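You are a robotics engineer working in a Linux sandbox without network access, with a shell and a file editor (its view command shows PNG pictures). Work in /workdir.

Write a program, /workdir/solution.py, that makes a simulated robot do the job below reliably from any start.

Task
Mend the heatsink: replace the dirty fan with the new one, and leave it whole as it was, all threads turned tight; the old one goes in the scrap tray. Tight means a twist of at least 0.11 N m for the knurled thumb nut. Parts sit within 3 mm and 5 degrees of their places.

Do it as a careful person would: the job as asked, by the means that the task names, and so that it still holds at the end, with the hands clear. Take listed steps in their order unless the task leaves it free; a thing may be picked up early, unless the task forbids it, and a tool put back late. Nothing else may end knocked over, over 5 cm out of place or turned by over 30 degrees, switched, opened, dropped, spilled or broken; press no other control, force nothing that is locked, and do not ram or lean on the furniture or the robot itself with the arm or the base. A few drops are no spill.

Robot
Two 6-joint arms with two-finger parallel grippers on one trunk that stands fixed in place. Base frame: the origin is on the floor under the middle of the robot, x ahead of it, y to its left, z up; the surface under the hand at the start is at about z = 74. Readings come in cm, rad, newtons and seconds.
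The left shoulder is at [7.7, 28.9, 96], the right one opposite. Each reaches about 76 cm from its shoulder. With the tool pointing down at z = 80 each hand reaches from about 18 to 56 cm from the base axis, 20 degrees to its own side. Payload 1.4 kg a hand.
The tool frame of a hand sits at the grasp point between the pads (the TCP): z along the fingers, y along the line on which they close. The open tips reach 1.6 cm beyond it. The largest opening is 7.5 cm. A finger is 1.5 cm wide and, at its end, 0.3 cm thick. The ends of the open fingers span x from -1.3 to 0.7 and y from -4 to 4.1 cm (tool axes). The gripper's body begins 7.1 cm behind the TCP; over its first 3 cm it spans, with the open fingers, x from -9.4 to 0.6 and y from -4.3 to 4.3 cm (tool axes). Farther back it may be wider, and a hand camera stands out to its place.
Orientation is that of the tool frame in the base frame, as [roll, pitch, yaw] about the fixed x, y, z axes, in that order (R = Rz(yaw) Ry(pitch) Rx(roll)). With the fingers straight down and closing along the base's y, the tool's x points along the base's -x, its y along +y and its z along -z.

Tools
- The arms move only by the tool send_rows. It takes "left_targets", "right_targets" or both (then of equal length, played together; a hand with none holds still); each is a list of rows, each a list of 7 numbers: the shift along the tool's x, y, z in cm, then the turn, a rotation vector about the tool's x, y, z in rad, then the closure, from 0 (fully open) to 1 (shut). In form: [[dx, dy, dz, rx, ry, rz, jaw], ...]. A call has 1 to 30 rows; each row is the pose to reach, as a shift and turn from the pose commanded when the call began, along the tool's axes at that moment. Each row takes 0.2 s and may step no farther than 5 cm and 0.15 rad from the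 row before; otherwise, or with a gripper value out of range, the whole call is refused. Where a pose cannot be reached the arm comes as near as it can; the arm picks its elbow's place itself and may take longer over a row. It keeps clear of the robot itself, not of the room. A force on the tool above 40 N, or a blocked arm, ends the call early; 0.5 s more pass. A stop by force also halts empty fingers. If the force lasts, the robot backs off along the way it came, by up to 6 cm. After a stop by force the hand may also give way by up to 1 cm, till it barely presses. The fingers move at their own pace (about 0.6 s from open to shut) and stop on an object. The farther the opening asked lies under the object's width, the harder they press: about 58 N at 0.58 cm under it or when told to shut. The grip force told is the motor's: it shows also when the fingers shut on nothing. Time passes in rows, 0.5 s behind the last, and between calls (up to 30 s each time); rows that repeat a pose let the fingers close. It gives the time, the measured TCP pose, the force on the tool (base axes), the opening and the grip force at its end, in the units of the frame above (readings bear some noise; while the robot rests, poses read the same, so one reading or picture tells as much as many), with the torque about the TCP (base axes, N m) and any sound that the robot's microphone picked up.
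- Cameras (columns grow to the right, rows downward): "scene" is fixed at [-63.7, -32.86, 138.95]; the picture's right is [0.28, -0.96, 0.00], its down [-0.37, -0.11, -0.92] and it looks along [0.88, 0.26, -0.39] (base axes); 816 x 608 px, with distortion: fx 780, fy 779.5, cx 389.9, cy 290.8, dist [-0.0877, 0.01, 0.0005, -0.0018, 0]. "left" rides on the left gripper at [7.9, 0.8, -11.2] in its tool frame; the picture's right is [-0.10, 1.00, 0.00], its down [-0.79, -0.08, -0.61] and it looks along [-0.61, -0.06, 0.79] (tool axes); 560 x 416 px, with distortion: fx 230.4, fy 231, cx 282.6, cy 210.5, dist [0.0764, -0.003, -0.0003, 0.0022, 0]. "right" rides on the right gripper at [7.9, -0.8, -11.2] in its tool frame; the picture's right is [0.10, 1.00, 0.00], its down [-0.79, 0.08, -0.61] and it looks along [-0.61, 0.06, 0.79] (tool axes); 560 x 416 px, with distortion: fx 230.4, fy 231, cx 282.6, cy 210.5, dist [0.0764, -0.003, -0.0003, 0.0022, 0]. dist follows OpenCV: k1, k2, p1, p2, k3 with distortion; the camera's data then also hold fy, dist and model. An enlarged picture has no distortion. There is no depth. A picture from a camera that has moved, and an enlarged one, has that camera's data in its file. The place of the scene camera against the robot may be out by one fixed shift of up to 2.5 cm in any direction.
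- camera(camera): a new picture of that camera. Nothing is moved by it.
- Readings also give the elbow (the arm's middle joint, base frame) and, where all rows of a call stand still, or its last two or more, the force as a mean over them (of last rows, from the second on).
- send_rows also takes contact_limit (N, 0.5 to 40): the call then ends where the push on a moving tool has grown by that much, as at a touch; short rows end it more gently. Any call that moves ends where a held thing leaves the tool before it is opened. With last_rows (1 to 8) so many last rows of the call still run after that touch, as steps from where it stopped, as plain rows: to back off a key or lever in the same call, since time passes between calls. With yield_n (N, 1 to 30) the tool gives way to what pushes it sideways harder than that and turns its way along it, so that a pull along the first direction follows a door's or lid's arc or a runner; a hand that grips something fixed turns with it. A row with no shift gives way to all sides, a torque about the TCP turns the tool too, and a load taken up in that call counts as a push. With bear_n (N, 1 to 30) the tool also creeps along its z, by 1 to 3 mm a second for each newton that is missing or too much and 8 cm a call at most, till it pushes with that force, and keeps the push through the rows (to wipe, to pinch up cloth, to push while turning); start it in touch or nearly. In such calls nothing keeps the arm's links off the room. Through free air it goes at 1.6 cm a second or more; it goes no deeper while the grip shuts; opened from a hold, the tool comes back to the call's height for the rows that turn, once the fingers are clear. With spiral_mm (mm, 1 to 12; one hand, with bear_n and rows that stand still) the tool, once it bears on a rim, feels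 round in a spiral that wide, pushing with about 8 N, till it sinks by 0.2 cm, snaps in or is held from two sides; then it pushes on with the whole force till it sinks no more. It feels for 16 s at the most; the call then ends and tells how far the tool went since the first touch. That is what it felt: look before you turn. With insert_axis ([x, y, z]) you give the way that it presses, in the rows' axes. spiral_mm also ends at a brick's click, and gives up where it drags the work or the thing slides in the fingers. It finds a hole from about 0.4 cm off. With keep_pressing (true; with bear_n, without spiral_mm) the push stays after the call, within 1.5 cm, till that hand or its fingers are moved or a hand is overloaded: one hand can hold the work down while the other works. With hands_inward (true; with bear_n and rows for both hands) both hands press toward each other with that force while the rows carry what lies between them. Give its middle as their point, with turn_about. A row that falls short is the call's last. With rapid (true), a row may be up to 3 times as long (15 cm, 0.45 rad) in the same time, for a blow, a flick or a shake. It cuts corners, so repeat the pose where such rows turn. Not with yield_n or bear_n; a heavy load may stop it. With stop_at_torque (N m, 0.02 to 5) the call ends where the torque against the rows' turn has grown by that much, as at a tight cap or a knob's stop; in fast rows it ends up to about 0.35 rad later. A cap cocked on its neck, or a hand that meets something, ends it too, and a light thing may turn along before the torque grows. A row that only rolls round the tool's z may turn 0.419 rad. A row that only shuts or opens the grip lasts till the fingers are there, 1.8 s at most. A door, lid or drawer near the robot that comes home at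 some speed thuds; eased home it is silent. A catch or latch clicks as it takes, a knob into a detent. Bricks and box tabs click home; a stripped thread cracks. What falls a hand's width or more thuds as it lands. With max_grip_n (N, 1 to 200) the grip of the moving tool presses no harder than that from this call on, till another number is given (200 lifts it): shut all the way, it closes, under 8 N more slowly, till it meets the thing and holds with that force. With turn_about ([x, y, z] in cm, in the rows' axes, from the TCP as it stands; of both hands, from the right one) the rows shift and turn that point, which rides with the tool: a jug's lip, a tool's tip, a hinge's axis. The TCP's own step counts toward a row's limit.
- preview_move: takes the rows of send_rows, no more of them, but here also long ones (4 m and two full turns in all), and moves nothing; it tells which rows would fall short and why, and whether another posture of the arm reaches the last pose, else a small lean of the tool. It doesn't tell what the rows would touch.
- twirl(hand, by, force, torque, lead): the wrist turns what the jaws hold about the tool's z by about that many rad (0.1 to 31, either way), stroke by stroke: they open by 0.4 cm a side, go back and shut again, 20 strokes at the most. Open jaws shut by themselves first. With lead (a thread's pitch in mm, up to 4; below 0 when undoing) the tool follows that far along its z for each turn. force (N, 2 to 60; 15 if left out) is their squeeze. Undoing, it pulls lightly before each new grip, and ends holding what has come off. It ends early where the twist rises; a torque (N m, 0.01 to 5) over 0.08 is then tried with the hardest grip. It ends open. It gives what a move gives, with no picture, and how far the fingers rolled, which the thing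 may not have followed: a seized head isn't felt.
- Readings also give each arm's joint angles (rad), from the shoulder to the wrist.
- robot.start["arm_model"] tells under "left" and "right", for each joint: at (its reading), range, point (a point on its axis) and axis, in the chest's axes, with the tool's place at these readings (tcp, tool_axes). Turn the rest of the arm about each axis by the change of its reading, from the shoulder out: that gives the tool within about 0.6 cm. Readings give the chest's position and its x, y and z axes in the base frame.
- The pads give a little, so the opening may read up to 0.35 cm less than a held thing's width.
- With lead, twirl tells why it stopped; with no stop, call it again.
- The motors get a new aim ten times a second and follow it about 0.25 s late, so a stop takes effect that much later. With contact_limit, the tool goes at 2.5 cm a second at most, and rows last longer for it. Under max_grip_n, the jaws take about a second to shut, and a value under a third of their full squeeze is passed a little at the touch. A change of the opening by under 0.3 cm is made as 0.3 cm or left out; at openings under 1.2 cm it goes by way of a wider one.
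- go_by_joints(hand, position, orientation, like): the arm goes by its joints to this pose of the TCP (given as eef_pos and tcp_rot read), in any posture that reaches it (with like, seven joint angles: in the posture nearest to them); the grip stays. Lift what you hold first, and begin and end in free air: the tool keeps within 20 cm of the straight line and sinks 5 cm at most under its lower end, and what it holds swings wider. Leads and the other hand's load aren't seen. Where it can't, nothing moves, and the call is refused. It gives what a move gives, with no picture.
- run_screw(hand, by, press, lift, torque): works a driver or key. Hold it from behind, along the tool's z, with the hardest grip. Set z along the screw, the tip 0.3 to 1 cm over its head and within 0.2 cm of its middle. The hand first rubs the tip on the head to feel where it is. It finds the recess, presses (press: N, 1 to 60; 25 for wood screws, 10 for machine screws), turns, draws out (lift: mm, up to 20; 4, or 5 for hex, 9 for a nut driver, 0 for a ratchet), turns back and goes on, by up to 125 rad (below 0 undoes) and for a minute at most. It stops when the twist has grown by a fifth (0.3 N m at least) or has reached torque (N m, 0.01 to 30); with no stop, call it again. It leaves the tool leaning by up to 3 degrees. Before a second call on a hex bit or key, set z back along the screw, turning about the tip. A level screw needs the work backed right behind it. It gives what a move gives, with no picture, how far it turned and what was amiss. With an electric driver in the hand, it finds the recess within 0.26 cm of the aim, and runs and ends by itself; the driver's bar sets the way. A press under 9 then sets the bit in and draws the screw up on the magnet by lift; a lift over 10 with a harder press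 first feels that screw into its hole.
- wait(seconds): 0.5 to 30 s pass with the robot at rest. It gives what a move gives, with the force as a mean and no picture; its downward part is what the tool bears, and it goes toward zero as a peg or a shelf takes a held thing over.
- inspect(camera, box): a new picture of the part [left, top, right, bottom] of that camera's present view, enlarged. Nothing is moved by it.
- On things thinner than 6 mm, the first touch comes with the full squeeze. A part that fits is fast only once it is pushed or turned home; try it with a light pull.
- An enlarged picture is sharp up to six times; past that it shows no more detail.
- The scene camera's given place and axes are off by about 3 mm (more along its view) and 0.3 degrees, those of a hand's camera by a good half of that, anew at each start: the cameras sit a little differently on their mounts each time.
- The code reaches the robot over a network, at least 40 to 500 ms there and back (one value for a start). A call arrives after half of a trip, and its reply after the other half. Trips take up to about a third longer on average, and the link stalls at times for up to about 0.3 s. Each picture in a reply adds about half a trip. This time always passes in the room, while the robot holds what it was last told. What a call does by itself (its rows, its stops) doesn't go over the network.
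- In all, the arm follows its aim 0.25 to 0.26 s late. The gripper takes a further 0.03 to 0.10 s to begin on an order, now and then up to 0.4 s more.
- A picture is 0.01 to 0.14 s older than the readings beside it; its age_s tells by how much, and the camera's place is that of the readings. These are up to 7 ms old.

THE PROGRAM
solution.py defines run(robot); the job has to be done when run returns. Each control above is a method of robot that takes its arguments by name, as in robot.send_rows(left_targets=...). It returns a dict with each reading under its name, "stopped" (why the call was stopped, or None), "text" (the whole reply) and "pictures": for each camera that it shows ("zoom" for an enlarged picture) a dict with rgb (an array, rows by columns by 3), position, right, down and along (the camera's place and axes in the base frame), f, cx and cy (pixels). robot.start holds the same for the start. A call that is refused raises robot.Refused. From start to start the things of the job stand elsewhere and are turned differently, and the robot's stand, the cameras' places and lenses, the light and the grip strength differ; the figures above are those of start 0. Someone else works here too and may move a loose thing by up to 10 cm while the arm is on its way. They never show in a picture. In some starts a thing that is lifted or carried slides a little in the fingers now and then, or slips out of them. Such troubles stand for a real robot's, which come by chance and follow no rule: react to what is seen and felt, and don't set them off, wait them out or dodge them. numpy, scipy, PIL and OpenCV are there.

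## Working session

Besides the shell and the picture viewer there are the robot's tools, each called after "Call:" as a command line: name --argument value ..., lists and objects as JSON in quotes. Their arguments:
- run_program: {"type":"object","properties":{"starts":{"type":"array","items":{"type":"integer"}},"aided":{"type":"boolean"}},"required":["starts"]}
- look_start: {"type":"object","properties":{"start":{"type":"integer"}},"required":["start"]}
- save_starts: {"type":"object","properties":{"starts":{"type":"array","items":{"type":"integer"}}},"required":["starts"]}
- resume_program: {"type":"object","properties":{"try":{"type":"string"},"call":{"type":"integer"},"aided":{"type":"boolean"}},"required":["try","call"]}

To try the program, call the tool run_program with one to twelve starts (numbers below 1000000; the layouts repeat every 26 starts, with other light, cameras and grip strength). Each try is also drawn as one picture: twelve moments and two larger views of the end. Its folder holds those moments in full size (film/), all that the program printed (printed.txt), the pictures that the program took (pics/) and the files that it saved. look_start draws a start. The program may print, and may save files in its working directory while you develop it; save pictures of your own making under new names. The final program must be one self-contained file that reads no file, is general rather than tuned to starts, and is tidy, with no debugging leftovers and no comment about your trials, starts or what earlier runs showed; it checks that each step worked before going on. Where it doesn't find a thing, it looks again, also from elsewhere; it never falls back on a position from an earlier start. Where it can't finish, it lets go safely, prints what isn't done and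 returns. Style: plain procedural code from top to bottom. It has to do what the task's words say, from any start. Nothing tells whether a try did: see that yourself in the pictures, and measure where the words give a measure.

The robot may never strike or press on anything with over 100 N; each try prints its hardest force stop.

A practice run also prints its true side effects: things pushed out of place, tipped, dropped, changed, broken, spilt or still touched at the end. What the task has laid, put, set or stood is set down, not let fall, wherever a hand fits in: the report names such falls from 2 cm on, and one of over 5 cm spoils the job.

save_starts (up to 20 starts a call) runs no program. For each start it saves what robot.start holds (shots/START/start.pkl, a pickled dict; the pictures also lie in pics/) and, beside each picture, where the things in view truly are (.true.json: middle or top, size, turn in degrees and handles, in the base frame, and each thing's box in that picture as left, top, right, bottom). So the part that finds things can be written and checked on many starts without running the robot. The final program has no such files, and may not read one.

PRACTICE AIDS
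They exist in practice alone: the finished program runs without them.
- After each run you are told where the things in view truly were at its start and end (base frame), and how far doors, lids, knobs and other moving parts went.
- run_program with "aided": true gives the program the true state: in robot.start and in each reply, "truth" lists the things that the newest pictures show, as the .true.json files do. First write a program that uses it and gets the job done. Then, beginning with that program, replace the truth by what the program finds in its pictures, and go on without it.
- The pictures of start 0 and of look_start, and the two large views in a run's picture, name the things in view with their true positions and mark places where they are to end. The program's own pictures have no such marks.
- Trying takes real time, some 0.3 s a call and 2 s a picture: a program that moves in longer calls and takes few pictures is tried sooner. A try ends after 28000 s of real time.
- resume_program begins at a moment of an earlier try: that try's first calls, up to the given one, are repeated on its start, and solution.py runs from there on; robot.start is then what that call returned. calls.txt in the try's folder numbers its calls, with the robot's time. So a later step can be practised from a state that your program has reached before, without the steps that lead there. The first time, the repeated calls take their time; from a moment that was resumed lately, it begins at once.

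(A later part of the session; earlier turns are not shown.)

Call:
run_program --starts '[332,333,334,335,336,337,338,339,340,341]'

```text
start 332: the program ran to its end; ended at 1436 s after 800 calls; force stops 0; side effects: none; picture: runs/059_start332/film.png
truly, at the start (base frame, cm): new fan middle [27.8, -17.3, 75.2], turned -138.0 degrees; dust filter middle [45.3, -8.5, 82.6], turned -135.0 degrees; wire guard middle [45.3, -8.5, 83.4], turned -135.0 degrees; knurled thumb nut middle [45.3, -4.9, 84.1], turned -135.0 degrees; knurled thumb nut middle [45.3, -12.0, 84.1], turned -135.0 degrees; dirty fan middle [45.3, -8.5, 81.0], turned -135.0 degrees; cool scrap top [56.9, 6.0, 74.4], turned -135.0 degrees; ribbed parts rest middle [40.7, -26.5, 74.6], turned -135.0 degrees; brown parts box lid flap middle [27.6, -31.1, 74.1], turned to 0.0 degrees (shut 90.0, open 0.0); copper heatsink middle [45.3, -8.5, 78.9], turned -135.0 degrees; brown parts box lid middle [21.0, -37.6, 74.1], turned to 0.0 degrees (shut 90.0, open 0.0); brown parts box left lid wing middle [13.7, -29.9, 74.1], turned to 0.0 degrees (shut 90.0, open 0.0); brown parts box right lid wing middle [28.8, -45.0, 74.1], turned to 0.0 degrees (shut 90.0, open 0.0); scrap tray middle [56.9, 6.0, 75.7], turned -135.0 degrees; leaflet middle [66.3, -35.6, 87.3], turned -138.0 degrees
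truly, at the end (base frame, cm): new fan middle [45.3, -8.5, 81.0], turned -135.0 degrees; dust filter middle [45.3, -8.5, 82.6], turned -135.0 degrees; wire guard middle [45.2, -8.5, 83.4], turned -135.0 degrees; knurled thumb nut middle [45.3, -4.9, 84.1], turned -153.0 degrees; knurled thumb nut middle [45.3, -12.0, 84.1], turned -156.0 degrees; dirty fan middle [57.0, 5.8, 75.6], turned -135.0 degrees; cool scrap top [56.9, 6.0, 74.4], turned -135.0 degrees; brown parts box lid flap middle [27.6, -31.1, 74.1], turned to 0.0 degrees (shut 90.0, open 0.0); brown parts box lid middle [21.0, -37.6, 74.1], turned to 0.0 degrees (shut 90.0, open 0.0); brown parts box right lid wing middle [28.8, -45.0, 74.1], turned to 0.0 degrees (shut 90.0, open 0.0); brown parts box left lid wing middle [13.7, -29.9, 74.1], turned to 0.0 degrees (shut 90.0, open 0.0); brown parts box back wall middle [14.2, -44.5, 74.1], turned to -0.0 degrees (shut 90.0, open 0.0); ribbed parts rest middle [40.7, -26.5, 74.6], turned -135.0 degrees; brown parts box right back ear middle [22.4, -52.8, 74.1], turned to 0.0 degrees (shut 90.0, open 0.0); brown parts box right side middle [15.2, -60.0, 74.1], turned to 0.0 degrees (shut 90.0, open 0.0); door middle [44.0, 72.3, 99.9], turned to 0.0 degrees (shut 0.0, open 100.0)
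truly, parts that move: brown parts box lid flap turns from 90 (shut) to 0 (open) degrees: 0 at the start, 0 to 0 on the way, 0 at the end; brown parts box lid turns from 90 (shut) to 0 (open) degrees: 0 at the start, 0 to 0 on the way, 0 at the end; brown parts box left lid wing turns from 90 (shut) to 0 (open) degrees: 0 at the start, 0 to 0 on the way, 0 at the end; brown parts box right lid wing turns from 90 (shut) to 0 (open) degrees: 0 at the start, 0 to 0 on the way, 0 at the end; brown parts box back wall turns from 90 (shut) to 0 (open) degrees: -0 at the start, -0 to -0 on the way, -0 at the end; brown parts box right back ear turns from 90 (shut) to 0 (open) degrees: 0 at the start, 0 to 0 on the way, 0 at the end; door turns from 0 (shut) to 100 (open) degrees: 0 at the start, 0 to 0 on the way, 0 at the end; door lever turns from 0 (shut) to 40 (open) degrees: -0 at the start, -0 to -0 on the way, -0 at the end
Trying again: the fingers did not close well on the filter

start 333: the program ran to its end; ended at 1372 s after 701 calls; force stops 0; side effects: none; picture: runs/059_start333/film.png
truly, at the start (base frame, cm): new fan middle [23.2, -7.6, 75.2], turned 139.0 degrees; dust filter middle [38.2, -1.4, 82.6], turned -135.0 degrees; wire guard middle [38.2, -1.4, 83.4], turned -135.0 degrees; knurled thumb nut middle [38.2, 2.1, 84.1], turned -135.0 degrees; knurled thumb nut middle [38.2, -4.9, 84.1], turned -135.0 degrees; dirty fan middle [38.2, -1.4, 81.0], turned -135.0 degrees; cool scrap top [49.8, 13.1, 74.4], turned -135.0 degrees; ribbed parts rest middle [33.6, -19.4, 74.6], turned -135.0 degrees; copper heatsink middle [38.2, -1.4, 78.9], turned -135.0 degrees; brown parts box lid flap middle [20.5, -24.0, 74.1],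 turned to 0.0 degrees (shut 90.0, open 0.0); leaflet middle [61.2, -21.0, 87.3], turned -135.0 degrees; brown parts box lid middle [14.0, -30.6, 74.1], turned to 0.0 degrees (shut 90.0, open 0.0); brown parts box right lid wing middle [21.7, -37.9, 74.1], turned to 0.0 degrees (shut 90.0, open 0.0); scrap tray middle [49.8, 13.1, 75.7], turned -135.0 degrees
truly, at the end (base frame, cm): new fan middle [38.2, -1.4, 81.0], turned -135.0 degrees; dust filter middle [38.2, -1.4, 82.6], turned -135.0 degrees; wire guard middle [38.1, -1.4, 83.4], turned -135.0 degrees; knurled thumb nut middle [38.2, 2.1, 84.1], turned 178.0 degrees; knurled thumb nut middle [38.2, -5.0, 84.1], turned -133.0 degrees; dirty fan middle [49.8, 13.3, 75.6], turned -136.0 degrees; cool scrap top [49.8, 13.1, 74.4], turned -135.0 degrees; brown parts box right lid wing middle [21.7, -37.9, 74.1], turned to 0.0 degrees (shut 90.0, open 0.0); brown parts box lid flap middle [20.5, -24.0, 74.1], turned to 0.0 degrees (shut 90.0, open 0.0); brown parts box lid middle [14.0, -30.6, 74.1], turned to 0.0 degrees (shut 90.0, open 0.0); ribbed parts rest middle [33.6, -19.4, 74.6], turned -135.0 degrees; leaflet middle [23.6, -68.1, 87.3], turned -135.0 degrees; leaflet middle [61.2, -21.0, 87.3], turned -135.0 degrees; scrap tray middle [49.8, 13.1, 75.7], turned -135.0 degrees; door middle [36.9, 79.3, 99.9], turned to 0.0 degrees (shut 0.0, open 100.0); copper heatsink middle [38.2, -1.4, 78.9], turned -135.0 degrees
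truly, parts that move: brown parts box lid flap turns from 90 (shut) to 0 (open) degrees: 0 at the start, 0 to 0 on the way, 0 at the end; brown parts box lid turns from 90 (shut) to 0 (open) degrees: 0 at the start, 0 to 0 on the way, 0 at the end; brown parts box right lid wing turns from 90 (shut) to 0 (open) degrees: 0 at the start, 0 to 0 on the way, 0 at the end; brown parts box right back ear turns from 90 (shut) to 0 (open) degrees: 0 at the start, 0 to 0 on the way, 0 at the end; door turns from 0 (shut) to 100 (open) degrees: 0 at the start, 0 to 0 on the way, 0 at the end; door lever turns from 0 (shut) to 40 (open) degrees: -0 at the start, -0 to -0 on the way, -0 at the end; brown parts box back wall turns from 90 (shut) to 0 (open) degrees: -0 at the start, -0 to -0 on the way, -0 at the end; brown parts box right side turns from 90 (shut) to 0 (open) degrees: 0 at the start, 0 to 0 on the way, 0 at the end

start 334: the program ran to its end; ended at 1618 s after 762 calls; force stops 0; side effects: none; picture: runs/059_start334/film.png
truly, at the start (base frame, cm): new fan middle [25.2, -4.7, 75.2], turned 52.0 degrees; dust filter middle [45.3, 5.7, 82.6], turned -135.0 degrees; wire guard middle [45.3, 5.7, 83.4], turned -135.0 degrees; knurled thumb nut middle [45.3, 9.2, 84.1], turned -135.0 degrees; knurled thumb nut middle [45.3, 2.1, 84.1], turned -135.0 degrees; dirty fan middle [45.3, 5.7, 81.0], turned -135.0 degrees; cool scrap top [56.9, 20.2, 74.4], turned -135.0 degrees; brown parts box lid flap middle [27.6, -17.0, 74.1], turned to 0.0 degrees (shut 90.0, open 0.0); ribbed parts rest middle [40.7, -12.4, 74.6], turned -135.0 degrees; brown parts box left lid wing middle [13.7, -15.8, 74.1], turned to 0.0 degrees (shut 90.0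, open 0.0); brown parts box lid middle [21.0, -23.5, 74.1], turned to 0.0 degrees (shut 90.0, open 0.0); copper heatsink middle [45.3, 5.7, 78.9], turned -135.0 degrees; scrap tray middle [56.9, 20.2, 75.7], turned -135.0 degrees; brown parts box right lid wing middle [28.8, -30.8, 74.1], turned to 0.0 degrees (shut 90.0, open 0.0); brown parts box back wall middle [14.2, -30.4, 74.1], turned to -0.0 degrees (shut 90.0, open 0.0); brown parts box right back ear middle [22.4, -38.7, 74.1], turned to 0.0 degrees (shut 90.0, open 0.0)
truly, at the end (base frame, cm): new fan middle [45.4, 5.6, 81.0], turned -135.0 degrees; dust filter middle [45.4, 5.6, 82.6], turned -135.0 degrees; wire guard middle [45.3, 5.7, 83.4], turned -135.0 degrees; knurled thumb nut middle [45.3, 9.2, 84.1], turned -149.0 degrees; knurled thumb nut middle [45.3, 2.1, 84.1], turned -174.0 degrees; dirty fan middle [57.1, 20.2, 75.6], turned -135.0 degrees; cool scrap top [56.9, 20.2, 74.4], turned -135.0 degrees; brown parts box right back ear middle [22.4, -38.7, 74.1], turned to 0.0 degrees (shut 90.0, open 0.0); brown parts box right lid wing middle [28.8, -30.8, 74.1], turned to 0.0 degrees (shut 90.0, open 0.0); leaflet middle [30.7, -61.1, 87.3], turned -135.0 degrees; brown parts box back wall middle [14.2, -30.4, 74.1], turned to -0.0 degrees (shut 90.0, open 0.0); brown parts box right side middle [15.2, -45.9, 74.1], turned to 0.0 degrees (shut 90.0, open 0.0); brown parts box lid middle [21.0, -23.5, 74.1], turned to 0.0 degrees (shut 90.0, open 0.0); brown parts box lid flap middle [27.6, -17.0, 74.1], turned to 0.0 degrees (shut 90.0, open 0.0); brown parts box middle [7.0, -37.6, 74.1], turned -45.0 degrees; brown parts box left lid wing middle [13.7, -15.8, 74.1], turned to 0.0 degrees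 (shut 90.0, open 0.0)
truly, parts that move: brown parts box lid flap turns from 90 (shut) to 0 (open) degrees: 0 at the start, 0 to 0 on the way, 0 at the end; brown parts box left lid wing turns from 90 (shut) to 0 (open) degrees: 0 at the start, 0 to 0 on the way, 0 at the end; brown parts box lid turns from 90 (shut) to 0 (open) degrees: 0 at the start, 0 to 0 on the way, 0 at the end; brown parts box right lid wing turns from 90 (shut) to 0 (open) degrees: 0 at the start, 0 to 0 on the way, 0 at the end; brown parts box back wall turns from 90 (shut) to 0 (open) degrees: -0 at the start, -0 to -0 on the way, -0 at the end; brown parts box right back ear turns from 90 (shut) to 0 (open) degrees: 0 at the start, 0 to 0 on the way, 0 at the end; brown parts box right side turns from 90 (shut) to 0 (open) degrees: 0 at the start, 0 to 0 on the way, 0 at the end
Trying again: the new fan is not where it was

start 335: the program ran to its end; ended at 1971 s after 1115 calls; force stops 0; side effects: none; picture: runs/059_start335/film.png
truly, at the start (base frame, cm): new fan middle [29.1, -18.4, 75.2], turned -141.0 degrees; dust filter middle [45.3, -15.6, 82.6], turned -135.0 degrees; wire guard middle [45.3, -15.6, 83.4], turned -135.0 degrees; knurled thumb nut middle [45.3, -12.0, 84.1], turned -135.0 degrees; knurled thumb nut middle [45.3, -19.1, 84.1], turned -135.0 degrees; dirty fan middle [45.3, -15.6, 81.0], turned -135.0 degrees; cool scrap top [56.9, -1.1, 74.4], turned -135.0 degrees; ribbed parts rest middle [40.7, -33.6, 74.6], turned -135.0 degrees; copper heatsink middle [45.3, -15.6, 78.9], turned -135.0 degrees; brown parts box lid flap middle [27.6, -38.2, 74.1], turned to 0.0 degrees (shut 90.0, open 0.0); brown parts box left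 lid wing middle [13.7, -37.0, 74.1], turned to 0.0 degrees (shut 90.0, open 0.0); brown parts box lid middle [21.0, -44.7, 74.1], turned to 0.0 degrees (shut 90.0, open 0.0); scrap tray middle [56.9, -1.1, 75.7], turned -135.0 degrees; brown parts box right lid wing middle [28.8, -52.0, 74.1], turned to 0.0 degrees (shut 90.0, open 0.0); leaflet middle [61.9, -47.7, 87.3], turned -124.0 degrees
truly, at the end (base frame, cm): new fan middle [45.3, -15.5, 81.0], turned -135.0 degrees; dust filter middle [45.3, -15.5, 82.6], turned -135.0 degrees; wire guard middle [45.3, -15.5, 83.4], turned -135.0 degrees; knurled thumb nut middle [40.7, -4.7, 75.0], turned -64.0 degrees; knurled thumb nut middle [36.4, -9.5, 75.0], turned -164.0 degrees; dirty fan middle [57.3, -1.0, 75.6], turned -135.0 degrees; cool scrap top [56.9, -1.1, 74.4], turned -135.0 degrees; brown parts box lid flap middle [27.6, -38.2, 74.1], turned to 0.0 degrees (shut 90.0, open 0.0); brown parts box lid middle [21.0, -44.7, 74.1], turned to 0.0 degrees (shut 90.0, open 0.0); ribbed parts rest middle [40.7, -33.6, 74.6], turned -135.0 degrees; brown parts box left lid wing middle [13.7, -37.0, 74.1], turned to 0.0 degrees (shut 90.0, open 0.0); brown parts box right lid wing middle [28.8, -52.0, 74.1], turned to 0.0 degrees (shut 90.0, open 0.0); door middle [44.0, 65.2, 99.9], turned to 0.0 degrees (shut 0.0, open 100.0); brown parts box back wall middle [14.2, -51.6, 74.1], turned to -0.0 degrees (shut 90.0, open 0.0); brown parts box right back ear middle [22.4, -59.9, 74.1], turned to 0.0 degrees (shut 90.0, open 0.0); copper heatsink middle [45.3, -15.5, 78.9], turned -135.0 degrees
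truly, parts that move: brown parts box lid flap turns from 90 (shut) to 0 (open) degrees: 0 at the start, 0 to 0 on the way, 0 at the end; brown parts box left lid wing turns from 90 (shut) to 0 (open) degrees: 0 at the start, 0 to 0 on the way, 0 at the end; brown parts box lid turns from 90 (shut) to 0 (open) degrees: 0 at the start, 0 to 0 on the way, 0 at the end; brown parts box right lid wing turns from 90 (shut) to 0 (open) degrees: 0 at the start, 0 to 0 on the way, 0 at the end; brown parts box right back ear turns from 90 (shut) to 0 (open) degrees: 0 at the start, 0 to 0 on the way, 0 at the end; brown parts box back wall turns from 90 (shut) to 0 (open) degrees: -0 at the start, -0 to -0 on the way, -0 at the end; door turns from 0 (shut) to 100 (open) degrees: 0 at the start, 0 to 0 on the way, 0 at the end; door lever turns from 0 (shut) to 40 (open) degrees: -0 at the start, -0 to -0 on the way, -0 at the end
Trying again: stopped in row 12 (right hand): the held thing left the tool; the commanded pose is now the measured one
Trying again: the first nut is not where it was
Trying again: the first nut cannot be stood up
Trying again: the first nut cannot be stood up
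Trying again: the first nut cannot be stood up
Trying again: the first nut cannot be stood up
Trying again: the first nut cannot be stood up
Trying again: the first nut cannot be stood up
Trying again: the first nut cannot be stood up
Trying again: the first nut cannot be stood up
Giving up: the first nut cannot be stood up. Not done: tighten the first nut, tighten the second nut.

start 336: the program ran to its end; ended at 1532 s after 726 calls; force stops 0; side effects: none; picture: runs/059_start336/film.png
truly, at the start (base frame, cm): new fan middle [25.3, -19.1, 75.2], turned -67.0 degrees; dust filter middle [41.7, -12.0, 82.6], turned -135.0 degrees; wire guard middle [41.7, -12.0, 83.4], turned -135.0 degrees; knurled thumb nut middle [41.7, -8.5, 84.1], turned -135.0 degrees; knurled thumb nut middle [41.7, -15.6, 84.1], turned -135.0 degrees; dirty fan middle [41.7, -12.0, 81.0], turned -135.0 degrees; cool scrap top [53.4, 2.5, 74.4], turned -135.0 degrees; ribbed parts rest middle [37.1, -30.1, 74.6], turned -135.0 degrees; copper heatsink middle [41.7, -12.0, 78.9], turned -135.0 degrees; brown parts box lid flap middle [24.0, -34.6, 74.1], turned to 0.0 degrees (shut 90.0, open 0.0); brown parts box lid middle [17.5, -41.2, 74.1], turned to 0.0 degrees (shut 90.0, open 0.0); scrap tray middle [53.4, 2.5, 75.7], turned -135.0 degrees; brown parts box right lid wing middle [25.3, -48.5, 74.1], turned to 0.0 degrees (shut 90.0, open 0.0); brown parts box back wall middle [10.6, -48.0, 74.1], turned to -0.0 degrees (shut 90.0, open 0.0); leaflet middle [68.2, -34.9, 87.3], turned -129.0 degrees
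truly, at the end (base frame, cm): new fan middle [41.7, -12.0, 81.0], turned -135.0 degrees; dust filter middle [41.7, -12.0, 82.6], turned -135.0 degrees; wire guard middle [41.8, -12.0, 83.4], turned -135.0 degrees; knurled thumb nut middle [41.7, -8.5, 84.1], turned 157.0 degrees; knurled thumb nut middle [41.8, -15.5, 84.1], turned -142.0 degrees; dirty fan middle [53.5, 2.5, 75.6], turned -135.0 degrees; cool scrap top [53.4, 2.5, 74.4], turned -135.0 degrees; brown parts box lid flap middle [24.0, -34.6, 74.1], turned to 0.0 degrees (shut 90.0, open 0.0); brown parts box lid middle [17.5, -41.2, 74.1], turned to 0.0 degrees (shut 90.0, open 0.0); brown parts box right lid wing middle [25.3, -48.5, 74.1], turned to 0.0 degrees (shut 90.0, open 0.0); ribbed parts rest middle [37.1, -30.1, 74.6], turned -135.0 degrees; brown parts box back wall middle [10.6, -48.0, 74.1], turned to -0.0 degrees (shut 90.0, open 0.0); brown parts box right back ear middle [18.9, -56.4, 74.1], turned to 0.0 degrees (shut 90.0, open 0.0); door middle [40.4, 68.7, 99.9], turned to 0.0 degrees (shut 0.0, open 100.0); door lever middle [60.9, 48.3, 102.1], turned to -0.0 degrees (shut 0.0, open 40.0); copper heatsink middle [41.8, -12.0, 78.9], turned -135.0 degrees
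truly, parts that move: brown parts box lid flap turns from 90 (shut) to 0 (open) degrees: 0 at the start, 0 to 0 on the way, 0 at the end; brown parts box lid turns from 90 (shut) to 0 (open) degrees: 0 at the start, 0 to 0 on the way, 0 at the end; brown parts box right lid wing turns from 90 (shut) to 0 (open) degrees: 0 at the start, 0 to 0 on the way, 0 at the end; brown parts box back wall turns from 90 (shut) to 0 (open) degrees: -0 at the start, -0 to -0 on the way, -0 at the end; brown parts box left lid wing turns from 90 (shut) to 0 (open) degrees: 0 at the start, 0 to 0 on the way, 0 at the end; brown parts box right back ear turns from 90 (shut) to 0 (open) degrees: 0 at the start, 0 to 0 on the way, 0 at the end; door turns from 0 (shut) to 100 (open) degrees: 0 at the start, 0 to 0 on the way, 0 at the end; door lever turns from 0 (shut) to 40 (open) degrees: -0 at the start, -0 to -0 on the way, -0 at the end

start 337: the program ran to its end; ended at 1499 s after 765 calls; force stops 0; side effects: none; picture: runs/059_start337/film.png
truly, at the start (base frame, cm): new fan middle [20.6, -14.1, 75.2], turned 1.0 degrees; dust filter middle [41.7, -4.9, 82.6], turned -135.0 degrees; wire guard middle [41.7, -4.9, 83.4], turned -135.0 degrees; knurled thumb nut middle [41.7, -1.4, 84.1], turned -135.0 degrees; knurled thumb nut middle [41.7, -8.5, 84.1], turned -135.0 degrees; dirty fan middle [41.7, -4.9, 81.0], turned -135.0 degrees; cool scrap top [53.4, 9.6, 74.4], turned -135.0 degrees; ribbed parts rest middle [37.1, -23.0, 74.6], turned -135.0 degrees; brown parts box lid flap middle [24.0, -27.6, 74.1], turned to 0.0 degrees (shut 90.0, open 0.0); copper heatsink middle [41.7, -4.9, 78.9], turned -135.0 degrees; brown parts box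 lid middle [17.5, -34.1, 74.1], turned to 0.0 degrees (shut 90.0, open 0.0); brown parts box right lid wing middle [25.3, -41.4, 74.1], turned to 0.0 degrees (shut 90.0, open 0.0); scrap tray middle [53.4, 9.6, 75.7], turned -135.0 degrees; leaflet middle [67.2, -29.1, 87.3], turned -136.0 degrees
truly, at the end (base frame, cm): new fan middle [41.7, -4.9, 81.0], turned -135.0 degrees; dust filter middle [41.7, -4.9, 82.6], turned -135.0 degrees; wire guard middle [41.7, -4.9, 83.4], turned -135.0 degrees; knurled thumb nut middle [41.7, -1.4, 84.1], turned 110.0 degrees; knurled thumb nut middle [41.7, -8.5, 84.1], turned -166.0 degrees; dirty fan middle [53.9, 9.9, 75.6], turned -45.0 degrees; cool scrap top [53.4, 9.6, 74.4], turned -135.0 degrees; brown parts box right lid wing middle [25.3, -41.4, 74.1], turned to 0.0 degrees (shut 90.0, open 0.0); brown parts box lid middle [17.5, -34.1, 74.1], turned to 0.0 degrees (shut 90.0, open 0.0); brown parts box lid flap middle [24.0, -27.6, 74.1], turned to 0.0 degrees (shut 90.0, open 0.0); brown parts box right back ear middle [18.9, -49.3, 74.1], turned to 0.0 degrees (shut 90.0, open 0.0); brown parts box back wall middle [10.7, -41.0, 74.1], turned to -0.0 degrees (shut 90.0, open 0.0); ribbed parts rest middle [37.1, -23.0, 74.6], turned -135.0 degrees; brown parts box left lid wing middle [10.2, -26.4, 74.1], turned to 0.0 degrees (shut 90.0, open 0.0); brown parts box right side middle [11.7, -56.5, 74.1], turned to 0.0 degrees (shut 90.0, open 0.0); brown parts box middle [3.4, -48.2, 74.1], turned -45.0 degrees
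truly, parts that move: brown parts box lid flap turns from 90 (shut) to 0 (open) degrees: 0 at the start, 0 to 0 on the way, 0 at the end; brown parts box lid turns from 90 (shut) to 0 (open) degrees: 0 at the start, 0 to 0 on the way, 0 at the end; brown parts box right lid wing turns from 90 (shut) to 0 (open) degrees: 0 at the start, 0 to 0 on the way, 0 at the end; brown parts box right back ear turns from 90 (shut) to 0 (open) degrees: 0 at the start, 0 to 0 on the way, 0 at the end; brown parts box back wall turns from 90 (shut) to 0 (open) degrees: -0 at the start, -0 to -0 on the way, -0 at the end; brown parts box left lid wing turns from 90 (shut) to 0 (open) degrees: 0 at the start, 0 to 0 on the way, 0 at the end; door turns from 0 (shut) to 100 (open) degrees: 0 at the start, 0 to 0 on the way, 0 at the end; door lever turns from 0 (shut) to 40 (open) degrees: -0 at the start, -0 to -0 on the way, -0 at the end
Trying again: the tray is not where it was

start 338: the program ran to its end; ended at 1561 s after 567 calls; force stops 0; side effects: none; picture: runs/059_start338/film.png
truly, at the start (base frame, cm): new fan middle [20.5, -9.7, 75.2], turned -87.0 degrees; dust filter middle [38.2, -1.4, 82.6], turned -135.0 degrees; wire guard middle [38.2, -1.4, 83.4], turned -135.0 degrees; knurled thumb nut middle [38.2, 2.1, 84.1], turned -135.0 degrees; knurled thumb nut middle [38.2, -4.9, 84.1], turned -135.0 degrees; dirty fan middle [38.2, -1.4, 81.0], turned -135.0 degrees; cool scrap top [49.9, 13.1, 74.4], turned -135.0 degrees; copper heatsink middle [38.2, -1.4, 78.9], turned -135.0 degrees; ribbed parts rest middle [33.6, -19.4, 74.6], turned -135.0 degrees; brown parts box lid flap middle [20.5, -24.0, 74.1], turned to 0.0 degrees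 (shut 90.0, open 0.0); scrap tray middle [49.9, 13.1, 75.7], turned -135.0 degrees; brown parts box lid middle [14.0, -30.6, 74.1], turned to 0.0 degrees (shut 90.0, open 0.0); brown parts box right lid wing middle [21.7, -37.9, 74.1], turned to 0.0 degrees (shut 90.0, open 0.0); leaflet middle [58.7, -33.9, 87.3], turned -141.0 degrees
truly, at the end (base frame, cm): new fan middle [13.8, -11.7, 75.2], turned -85.0 degrees; dust filter middle [36.6, -22.4, 75.5], turned -135.0 degrees; wire guard middle [30.8, -16.5, 75.4], turned -135.0 degrees; knurled thumb nut middle [48.2, -14.2, 75.0], turned 150.0 degrees; knurled thumb nut middle [31.0, 6.2, 75.0], turned -165.0 degrees; dirty fan middle [49.5, 13.4, 75.6], turned -135.0 degrees; cool scrap top [49.9, 13.1, 74.4], turned -135.0 degrees; brown parts box right lid wing middle [21.7, -37.9, 74.1], turned to 0.0 degrees (shut 90.0, open 0.0); brown parts box lid flap middle [20.5, -24.0, 74.1], turned to 0.0 degrees (shut 90.0, open 0.0); brown parts box right back ear middle [15.3, -45.7, 74.1], turned to 0.0 degrees (shut 90.0, open 0.0); brown parts box lid middle [14.0, -30.6, 74.1], turned to 0.0 degrees (shut 90.0, open 0.0); ribbed parts rest middle [33.6, -19.4, 74.6], turned -135.0 degrees; leaflet middle [58.7, -33.9, 87.3], turned -141.0 degrees; leaflet middle [23.6, -68.1, 87.3], turned -135.0 degrees; brown parts box right side middle [8.2, -53.0, 74.1], turned to 0.0 degrees (shut 90.0, open 0.0); brown parts box middle [-0.1, -44.7, 74.1], turned -45.0 degrees
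truly, parts that move: brown parts box lid flap turns from 90 (shut) to 0 (open) degrees: 0 at the start, 0 to 0 on the way, 0 at the end; brown parts box lid turns from 90 (shut) to 0 (open) degrees: 0 at the start, 0 to 0 on the way, 0 at the end; brown parts box right lid wing turns from 90 (shut) to 0 (open) degrees: 0 at the start, 0 to 0 on the way, 0 at the end; brown parts box right back ear turns from 90 (shut) to 0 (open) degrees: 0 at the start, 0 to 0 on the way, 0 at the end; door turns from 0 (shut) to 100 (open) degrees: 0 at the start, 0 to 0 on the way, 0 at the end; door lever turns from 0 (shut) to 40 (open) degrees: -0 at the start, -0 to -0 on the way, -0 at the end; brown parts box back wall turns from 90 (shut) to 0 (open) degrees: -0 at the start, -0 to -0 on the way, -0 at the end; brown parts box left lid wing turns from 90 (shut) to 0 (open) degrees: 0 at the start, 0 to 0 on the way, 0 at the end
Trying again: the new fan is not where it was
Trying again: the new fan is nowhere to be seen
Giving up: the new fan is nowhere to be seen. Not done: mount the new fan, mount the filter, mount the guard, tighten the first nut, tighten the second nut.

start 339: the program ran to its end; ended at 1499 s after 836 calls; force stops 0; side effects: none; picture: runs/059_start339/film.png
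truly, at the start (base frame, cm): new fan middle [29.9, 1.9, 75.2], turned 8.0 degrees; dust filter middle [48.8, 9.2, 82.6], turned -135.0 degrees; wire guard middle [48.8, 9.2, 83.4], turned -135.0 degrees; knurled thumb nut middle [48.8, 12.7, 84.1], turned -135.0 degrees; knurled thumb nut middle [48.8, 5.7, 84.1], turned -135.0 degrees; dirty fan middle [48.8, 9.2, 81.0], turned -135.0 degrees; cool scrap top [60.5, 23.7, 74.4], turned -135.0 degrees; brown parts box lid flap middle [31.1, -13.4, 74.1], turned to 0.0 degrees (shut 90.0, open 0.0); brown parts box left lid wing middle [17.3, -12.2, 74.1], turned to 0.0 degrees (shut 90.0, open 0.0); brown parts box lid middle [24.6, -20.0, 74.1], turned to 0.0 degrees (shut 90.0, open 0.0); ribbed parts rest middle [44.2, -8.8, 74.6], turned -135.0 degrees; copper heatsink middle [48.8, 9.2, 78.9], turned -135.0 degrees; brown parts box right lid wing middle [32.3, -27.3, 74.1], turned to 0.0 degrees (shut 90.0, open 0.0); brown parts box back wall middle [17.7, -26.8, 74.1], turned to -0.0 degrees (shut 90.0, open 0.0); scrap tray middle [60.5, 23.7, 75.7], turned -135.0 degrees; brown parts box right back ear middle [26.0, -35.1, 74.1], turned to 0.0 degrees (shut 90.0, open 0.0)
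truly, at the end (base frame, cm): new fan middle [48.8, 9.2, 81.0], turned -134.0 degrees; dust filter middle [48.8, 9.2, 82.6], turned -134.0 degrees; wire guard middle [48.7, 9.2, 83.4], turned -134.0 degrees; knurled thumb nut middle [48.8, 12.7, 84.1], turned -140.0 degrees; knurled thumb nut middle [48.8, 5.7, 84.1], turned -115.0 degrees; dirty fan middle [60.5, 23.8, 75.6], turned -135.0 degrees; cool scrap top [60.5, 23.7, 74.4], turned -135.0 degrees; brown parts box right back ear middle [26.0, -35.1, 74.1], turned to 0.0 degrees (shut 90.0, open 0.0); leaflet middle [34.2, -57.5, 87.3], turned -135.0 degrees; brown parts box right side middle [18.8, -42.3, 74.1], turned to 0.0 degrees (shut 90.0, open 0.0); brown parts box right lid wing middle [32.3, -27.3, 74.1], turned to 0.0 degrees (shut 90.0, open 0.0); brown parts box back wall middle [17.7, -26.8, 74.1], turned to -0.0 degrees (shut 90.0, open 0.0); brown parts box lid middle [24.6, -20.0, 74.1], turned to 0.0 degrees (shut 90.0, open 0.0); brown parts box middle [10.5, -34.1, 74.1], turned -45.0 degrees; brown parts box lid flap middle [31.1, -13.4, 74.1], turned to 0.0 degrees (shut 90.0, open 0.0); brown parts box left lid wing middle [17.3, -12.2, 74.1], turned to 0.0 degrees (shut 90.0, open 0.0)
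truly, parts that move: brown parts box lid flap turns from 90 (shut) to 0 (open) degrees: 0 at the start, 0 to 0 on the way, 0 at the end; brown parts box left lid wing turns from 90 (shut) to 0 (open) degrees: 0 at the start, 0 to 0 on the way, 0 at the end; brown parts box lid turns from 90 (shut) to 0 (open) degrees: 0 at the start, 0 to 0 on the way, 0 at the end; brown parts box right lid wing turns from 90 (shut) to 0 (open) degrees: 0 at the start, 0 to 0 on the way, 0 at the end; brown parts box back wall turns from 90 (shut) to 0 (open) degrees: -0 at the start, -0 to -0 on the way, -0 at the end; brown parts box right back ear turns from 90 (shut) to 0 (open) degrees: 0 at the start, 0 to 0 on the way, 0 at the end; brown parts box right side turns from 90 (shut) to 0 (open) degrees: 0 at the start, 0 to 0 on the way, 0 at the end
Trying again: the fingers did not close well on the filter

start 340: the program ran to its end; ended at 1804 s after 949 calls; force stops 0; side effects: none; picture: runs/059_start340/film.png
truly, at the start (base frame, cm): new fan middle [32.8, 0.5, 75.2], turned 69.0 degrees; dust filter middle [48.8, 9.2, 82.6], turned -135.0 degrees; wire guard middle [48.8, 9.2, 83.4], turned -135.0 degrees; knurled thumb nut middle [48.8, 12.7, 84.1], turned -135.0 degrees; knurled thumb nut middle [48.8, 5.7, 84.1], turned -135.0 degrees; dirty fan middle [48.8, 9.2, 81.0], turned -135.0 degrees; cool scrap top [60.5, 23.7, 74.4], turned -135.0 degrees; brown parts box lid flap middle [31.1, -13.4, 74.1], turned to 0.0 degrees (shut 90.0, open 0.0); brown parts box left lid wing middle [17.3, -12.2, 74.1], turned to 0.0 degrees (shut 90.0, open 0.0); brown parts box lid middle [24.6, -20.0, 74.1], turned to 0.0 degrees (shut 90.0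, open 0.0); copper heatsink middle [48.8, 9.2, 78.9], turned -135.0 degrees; ribbed parts rest middle [44.2, -8.8, 74.6], turned -135.0 degrees; brown parts box right lid wing middle [32.3, -27.3, 74.1], turned to 0.0 degrees (shut 90.0, open 0.0); brown parts box back wall middle [17.7, -26.8, 74.1], turned to -0.0 degrees (shut 90.0, open 0.0); scrap tray middle [60.5, 23.7, 75.7], turned -135.0 degrees; brown parts box right back ear middle [26.0, -35.1, 74.1], turned to 0.0 degrees (shut 90.0, open 0.0)
truly, at the end (base frame, cm): new fan middle [48.8, 9.3, 81.0], turned -135.0 degrees; dust filter middle [48.8, 9.3, 82.6], turned -135.0 degrees; wire guard middle [48.8, 9.2, 83.4], turned -135.0 degrees; knurled thumb nut middle [48.8, 12.7, 84.1], turned -114.0 degrees; knurled thumb nut middle [48.8, 5.7, 84.1], turned -124.0 degrees; dirty fan middle [60.5, 23.8, 75.6], turned -135.0 degrees; cool scrap top [60.5, 23.7, 74.4], turned -135.0 degrees; brown parts box right back ear middle [26.0, -35.1, 74.1], turned to 0.0 degrees (shut 90.0, open 0.0); brown parts box right side middle [18.8, -42.3, 74.1], turned to 0.0 degrees (shut 90.0, open 0.0); leaflet middle [34.2, -57.5, 87.3], turned -135.0 degrees; brown parts box right lid wing middle [32.3, -27.3, 74.1], turned to 0.0 degrees (shut 90.0, open 0.0); brown parts box back wall middle [17.7, -26.8, 74.1], turned to -0.0 degrees (shut 90.0, open 0.0); brown parts box middle [10.5, -34.1, 74.1], turned -45.0 degrees; brown parts box lid middle [24.6, -20.0, 74.1], turned to 0.0 degrees (shut 90.0, open 0.0); brown parts box lid flap middle [31.1, -13.4, 74.1], turned to 0.0 degrees (shut 90.0, open 0.0); brown parts box left lid wing middle [17.3, -12.2, 74.1], turned to 0.0 degrees (shut 90.0, open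 0.0)
truly, parts that move: brown parts box lid flap turns from 90 (shut) to 0 (open) degrees: 0 at the start, 0 to 0 on the way, 0 at the end; brown parts box left lid wing turns from 90 (shut) to 0 (open) degrees: 0 at the start, 0 to 0 on the way, 0 at the end; brown parts box lid turns from 90 (shut) to 0 (open) degrees: 0 at the start, 0 to 0 on the way, 0 at the end; brown parts box right lid wing turns from 90 (shut) to 0 (open) degrees: 0 at the start, 0 to 0 on the way, 0 at the end; brown parts box back wall turns from 90 (shut) to 0 (open) degrees: -0 at the start, -0 to -0 on the way, -0 at the end; brown parts box right back ear turns from 90 (shut) to 0 (open) degrees: 0 at the start, 0 to 0 on the way, 0 at the end; brown parts box right side turns from 90 (shut) to 0 (open) degrees: 0 at the start, 0 to 0 on the way, 0 at the end
Trying again: the fingers did not close well on the filter

start 341: the program ran to its end; ended at 1491 s after 732 calls; force stops 0; side effects: none; picture: runs/059_start341/film.png
truly, at the start (base frame, cm): new fan middle [22.9, -13.7, 75.2], turned 98.0 degrees; dust filter middle [41.7, -4.9, 82.6], turned -135.0 degrees; wire guard middle [41.7, -4.9, 83.4], turned -135.0 degrees; knurled thumb nut middle [41.7, -1.4, 84.1], turned -135.0 degrees; knurled thumb nut middle [41.7, -8.5, 84.1], turned -135.0 degrees; dirty fan middle [41.7, -4.9, 81.0], turned -135.0 degrees; cool scrap top [53.4, 9.5, 74.4], turned -135.0 degrees; copper heatsink middle [41.7, -4.9, 78.9], turned -135.0 degrees; ribbed parts rest middle [37.1, -23.0, 74.6], turned -135.0 degrees; brown parts box lid flap middle [24.0, -27.6, 74.1], turned to 0.0 degrees (shut 90.0, open 0.0); brown parts box left lid wing middle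 [10.2, -26.4, 74.1], turned to 0.0 degrees (shut 90.0, open 0.0); brown parts box lid middle [17.5, -34.1, 74.1], turned to 0.0 degrees (shut 90.0, open 0.0); scrap tray middle [53.4, 9.5, 75.7], turned -135.0 degrees; brown parts box right lid wing middle [25.3, -41.4, 74.1], turned to 0.0 degrees (shut 90.0, open 0.0); brown parts box back wall middle [10.6, -41.0, 74.1], turned to -0.0 degrees (shut 90.0, open 0.0)
truly, at the end (base frame, cm): new fan middle [41.6, -5.0, 81.0], turned -135.0 degrees; dust filter middle [41.6, -5.0, 82.6], turned -135.0 degrees; wire guard middle [41.6, -5.0, 83.4], turned -135.0 degrees; knurled thumb nut middle [41.7, -1.4, 84.1], turned 168.0 degrees; knurled thumb nut middle [41.7, -8.5, 84.1], turned -152.0 degrees; dirty fan middle [53.4, 9.7, 75.6], turned -135.0 degrees; cool scrap top [53.4, 9.5, 74.4], turned -135.0 degrees; brown parts box right lid wing middle [25.3, -41.4, 74.1], turned to 0.0 degrees (shut 90.0, open 0.0); brown parts box lid flap middle [24.0, -27.6, 74.1], turned to 0.0 degrees (shut 90.0, open 0.0); brown parts box lid middle [17.5, -34.1, 74.1], turned to 0.0 degrees (shut 90.0, open 0.0); brown parts box right back ear middle [18.9, -49.3, 74.1], turned to 0.0 degrees (shut 90.0, open 0.0); ribbed parts rest middle [37.1, -23.0, 74.6], turned -135.0 degrees; brown parts box back wall middle [10.6, -41.0, 74.1], turned to -0.0 degrees (shut 90.0, open 0.0); leaflet middle [27.1, -71.7, 87.3], turned -135.0 degrees; door middle [40.4, 75.8, 99.9], turned to 0.0 degrees (shut 0.0, open 100.0); copper heatsink middle [41.7, -5.0, 78.9], turned -135.0 degrees
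truly, parts that move: brown parts box lid flap turns from 90 (shut) to 0 (open) degrees: 0 at the start, 0 to 0 on the way, 0 at the end; brown parts box left lid wing turns from 90 (shut) to 0 (open) degrees: 0 at the start, 0 to 0 on the way, 0 at the end; brown parts box lid turns from 90 (shut) to 0 (open) degrees: 0 at the start, 0 to 0 on the way, 0 at the end; brown parts box right lid wing turns from 90 (shut) to 0 (open) degrees: 0 at the start, 0 to 0 on the way, 0 at the end; brown parts box back wall turns from 90 (shut) to 0 (open) degrees: -0 at the start, -0 to -0 on the way, -0 at the end; brown parts box right side turns from 90 (shut) to 0 (open) degrees: 0 at the start, 0 to 0 on the way, 0 at the end; brown parts box right back ear turns from 90 (shut) to 0 (open) degrees: 0 at the start, 0 to 0 on the way, 0 at the end; door turns from 0 (shut) to 100 (open) degrees: 0 at the start, 0 to 0 on the way, 0 at the end
Trying again: the fingers did not close well on the filter
```

```bash
cd /workdir && grep -n -A60 "MISHAP" runs/059_start335/notes.txt | head -90 | cut -c1-200
```

```text
62:[273] MISHAP stopped in row 12 (right hand): the held thing left the tool; the commanded pose is now the measured one @ set_aside lay travel go send
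63-[281]   hunt filter 0.90 [ 44.02 -27.15  74.85] 12
64-[281]   plan filter 34.59 right tilt 7 turn 55 goal [ 0.  -4.   1.2] 90
65-[281]   plan filter 34.59 right tilt 7 turn 55 goal [ 0.  -4.   1.2] 90
66-[283]   sight filter  0.84 [-0.26  0.07 -0.04 -0.18  0.14 -0.03]
67-[285]   sight filter  0.80 [ 0.31 -0.17 -0.16  0.02 -0.01 -0.02]
68-[292]   grasp [ 1.51  0.56 -1.45]
69-[296]   sight rest  0.82 [ 0.04 -1.18 -0.19 -0.02  0.02 -0.14]
70-[297]   sight filter held 0.74 [-1.6  -0.51  0.52  0.16  0.39 -0.  ]
71-[301]   sight filter  0.83 [ 0.78  3.23 -0.35 -0.1   0.    2.54]
72-[301] STEP scrap the dirty fan 687 None
73-[301]   plan dirty fan 2.42 left tilt 37 turn -13 goal [0.  0.  0.4] 0
74-[307]   sink share 0.72 0.82
75-[307]   learn left [-4.61 -6.04  4.22 -0.36 -0.19 -0.1 ] 6.17
76-[309]   learn left [ 0.76  0.37  1.17  0.2  -0.1  -0.5 ] 8.89
77-[311]   learn left [-0.32 -0.83  0.37 -0.35 -0.1   0.37] 5.05
78-[314]   learn left [-0.75 -0.62 -0.86  0.14  0.1  -0.07] 3.15
79-[317]   sight dirty fan  0.83 [-0.27  0.04  0.16 -0.02 -0.03 -0.06]
80-[320]   sight dirty fan  0.71 [ 0.03  0.31  0.12  0.08 -0.02  0.02]
81-[325]   grasp [0.36 0.54 0.86]
82-[330]   sight tray  0.95 [-4.51  2.59 -2.36  0.03 -0.09  0.19]
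83-[331]   sight dirty fan held 0.79 [ 0.48 -0.14 -0.07 -0.14  0.    0.14]
84-[335]   sight dirty fan  0.78 [ 2.2  -0.91  2.09 -0.01 -0.13  0.17]
85-[335] STEP mount the new fan 738 None
86-[340]   sight new fan  0.92 [-0.49  2.52  0.34 -0.04 -0.06 -0.31]
87-[340]   label [0.84 0.08 0.31 0.07]
88-[340]   plan new fan 0.37 right tilt 7 turn 24 goal [0.  0.  5.8] 0
89-[340]   plan new fan 0.37 right tilt 7 turn 24 goal [0.  0.  5.8] 0
90-[342]   sight new fan  0.94 [-0.18 -0.12 -0.31  0.1   0.06  0.06]
91-[344]   sight new fan  0.95 [ 0.14 -0.4   0.07 -0.   -0.03 -0.12]
92-[348]   grasp [-0.88 -0.18  0.28]
93-[353]   sight new fan held 0.87 [-0.68  0.33  0.29 -0.08  0.27  0.34]
94-[360]   sight new fan held 0.88 [-0.06 -0.03  0.04  0.11 -0.08 -0.04]
95-[360]   peck [ 3.53 -1.64  0.6 ] [ 0.12 -0.65 -0.21] hover [-0.3  -0.2  -0.43]
96-[363]   sight new fan held 0.87 [ 0.19  0.05 -0.08  0.02  0.08 -0.07]
97-[363]   peck [ 2.68 -1.45  0.85] [-0.28 -1.21 -0.2 ] hover [-0.3  -0.2  -0.43]
98-[366]   sight new fan held 0.86 [-0.07 -0.02 -0.07 -0.1   0.01 -0.01]
99-[366]   peck [ 1.41 -1.08  1.02] [-0.82 -1.65 -0.12] hover [-0.3  -0.2  -0.43]
100-[369]   sight new fan held 0.84 [ 0.08  0.09  0.28  0.03 -0.05  0.  ]
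101-[369]   peck [ 1.98 -1.25  0.95] [-0.8  -1.87  0.01] hover [-0.3  -0.2  -0.43]
102-[372]   sight new fan held 0.87 [ 0.   -0.78 -0.2   0.02  0.07 -0.04]
103-[372]   peck [-1.13  0.73 -3.32] [-0.64 -1.67  0.17] hover [-0.3  -0.2  -0.43]
104-[375]   sight new fan held 0.83 [-0.01  0.75 -0.09 -0.02 -0.05  0.03]
105-[375]   peck [ -0.35  -0.09 -39.46] [ 0.3  -0.36  0.08] hover [-0.3  -0.2  -0.43]
106-[379]   sight new fan  0.86 [-0.13 -0.13  0.23  0.01  0.12 -0.01]
107-[379] STEP mount the filter 803 None
108-[379]   plan filter 0.95 right tilt 7 turn -65 goal [0.  0.  8.3] 0
109-[379]   plan filter 0.95 right tilt 7 turn -65 goal [0.  0.  8.3] 0
110-[382]   sight filter  0.86 [-0.28 -0.21 -0.63  0.13  0.12  0.02]
111-[384]   sight filter  0.83 [-0.02  0.26  0.15 -0.06 -0.02  0.07]
112-[388]   grasp [-0.18  0.86  1.24]
113-[393]   sight filter held 0.67 [ 0.35 -0.36 -0.11 -0.05  0.07 -0.15]
114-[399]   sight filter held 0.59 [ 0.24  0.17  0.33  0.49  0.5  -0.  ]
115-[399]   sight filter held 0.58 [-2.33  2.76 -0.38  7.53  7.51  0.06]
116-[399]   sight filter held 0.35 [ 2.58 -1.89 -0.38 -3.99 -4.93  0.49]
117-[399]   sight filter held 0.58 [-4.79  5.23 -1.69 14.58 14.53  0.13]
118-[399]   sight filter held 0.29 [ 0.99 -0.25 -1.15 -0.12 -2.05  0.97]
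119-[399]   sight filter held 0.22 [-8.38  7.1   1.55 -3.4   6.46 -5.77]
120-[399]   sight filter held 0.39 [-5.42  5.74  2.76  1.87 -0.82  1.23]
121-[399]   peck [ 0.04 -0.03 -4.44] [ 0.47 -0.09  0.12] hover [-0.36  0.55 -0.15]
122-[402]   sight filter held 0.67 [-0.14 -0.08 -0.08 -0.07 -0.25  0.03]
--
151:[460] MISHAP the first nut is not where it was @ put_on_nut start_nut fetch locate
152-[468]   hunt first nut 0.61 [46.71  2.14 76.04] 179
153-[468]   plan first nut 25.02 left tilt 128 turn 0 goal [40.5 -5.  76. ] 135
154-[470]   sight first nut  0.52 [ 2.52  0.03  0.15  0.05 -0.07  1.  ]
155-[472]   sight first nut  0.76 [ 3.74 -5.09 -0.79  0.04  0.05  2.46]
156-[479]   grasp [-0.58  1.58 -1.54]
157-[482]   sight first nut held 0.78 [-2.62  2.27  1.07 -0.2   0.35 -0.  ]
158-[486]   sight first nut  0.69 [ 2.1  -0.12  0.8  -0.05 -0.05  0.54]
159-[486]   plan first nut 25.01 left tilt 128 turn 0 goal [40.5 -5.  76. ] 135
160-[489]   sight first nut  0.64 [-0.25  0.26 -0.28 -0.12  0.01 -3.95]
161-[491]   sight first nut  0.81 [ 0.02 -0.55 -0.07 -0.06 -0.13  2.12]
162-[496]   grasp [-0.16 -0.61 -0.04]
163-[500]   sight first nut held 0.73 [-0.56 -0.08  0.33  0.15 -0.04  0.  ]
164-[504]   sight first nut  0.71 [ 1.88 -1.3   0.94 -0.1  -0.   -2.82]
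165-[504]   plan first nut 25.02 left tilt 128 turn 0 goal [40.5 -5.  76. ] 135
166-[507]   sight first nut  0.67 [-0.16  0.24 -0.56 -0.11  0.01 -3.25]
167-[509]   sight first nut  0.78 [-0.52  0.26  0.27 -0.08 -0.09  1.03]
168-[514]   grasp [-1.38  1.73 -1.8 ]
169-[518]   sight first nut held 0.69 [ 0.49 -0.53  0.47  0.21 -0.1   0.  ]
170-[522]   sight first nut  0.74 [ 2.09 -0.62  0.01 -0.12  0.03 -2.83]
171-[522]   plan first nut 25.02 left tilt 128 turn 0 goal [40.5 -5.  76. ] 135
172-[525]   sight first nut  0.65 [-0.12  0.7   0.18 -0.1  -0.   -2.15]
173-[527]   sight first nut  0.82 [-1.23 -0.62  0.47 -0.07 -0.12  1.33]
174-[531]   grasp [-0.09  0.96 -0.8 ]
175-[535]   sight first nut held 0.70 [-0.4  -0.03 -0.33  0.08 -0.2   0.  ]
176-[539]   sight first nut  0.67 [ 3.68 -0.25  0.59 -0.07 -0.03 -1.06]
177:[539] MISHAP the first nut cannot be stood up @ put_on_nut find_upright stand stand_nut
178-[541]   plan first nut 25.01 left tilt 128 turn 0 goal [40.5 -5.  76. ] 135
```

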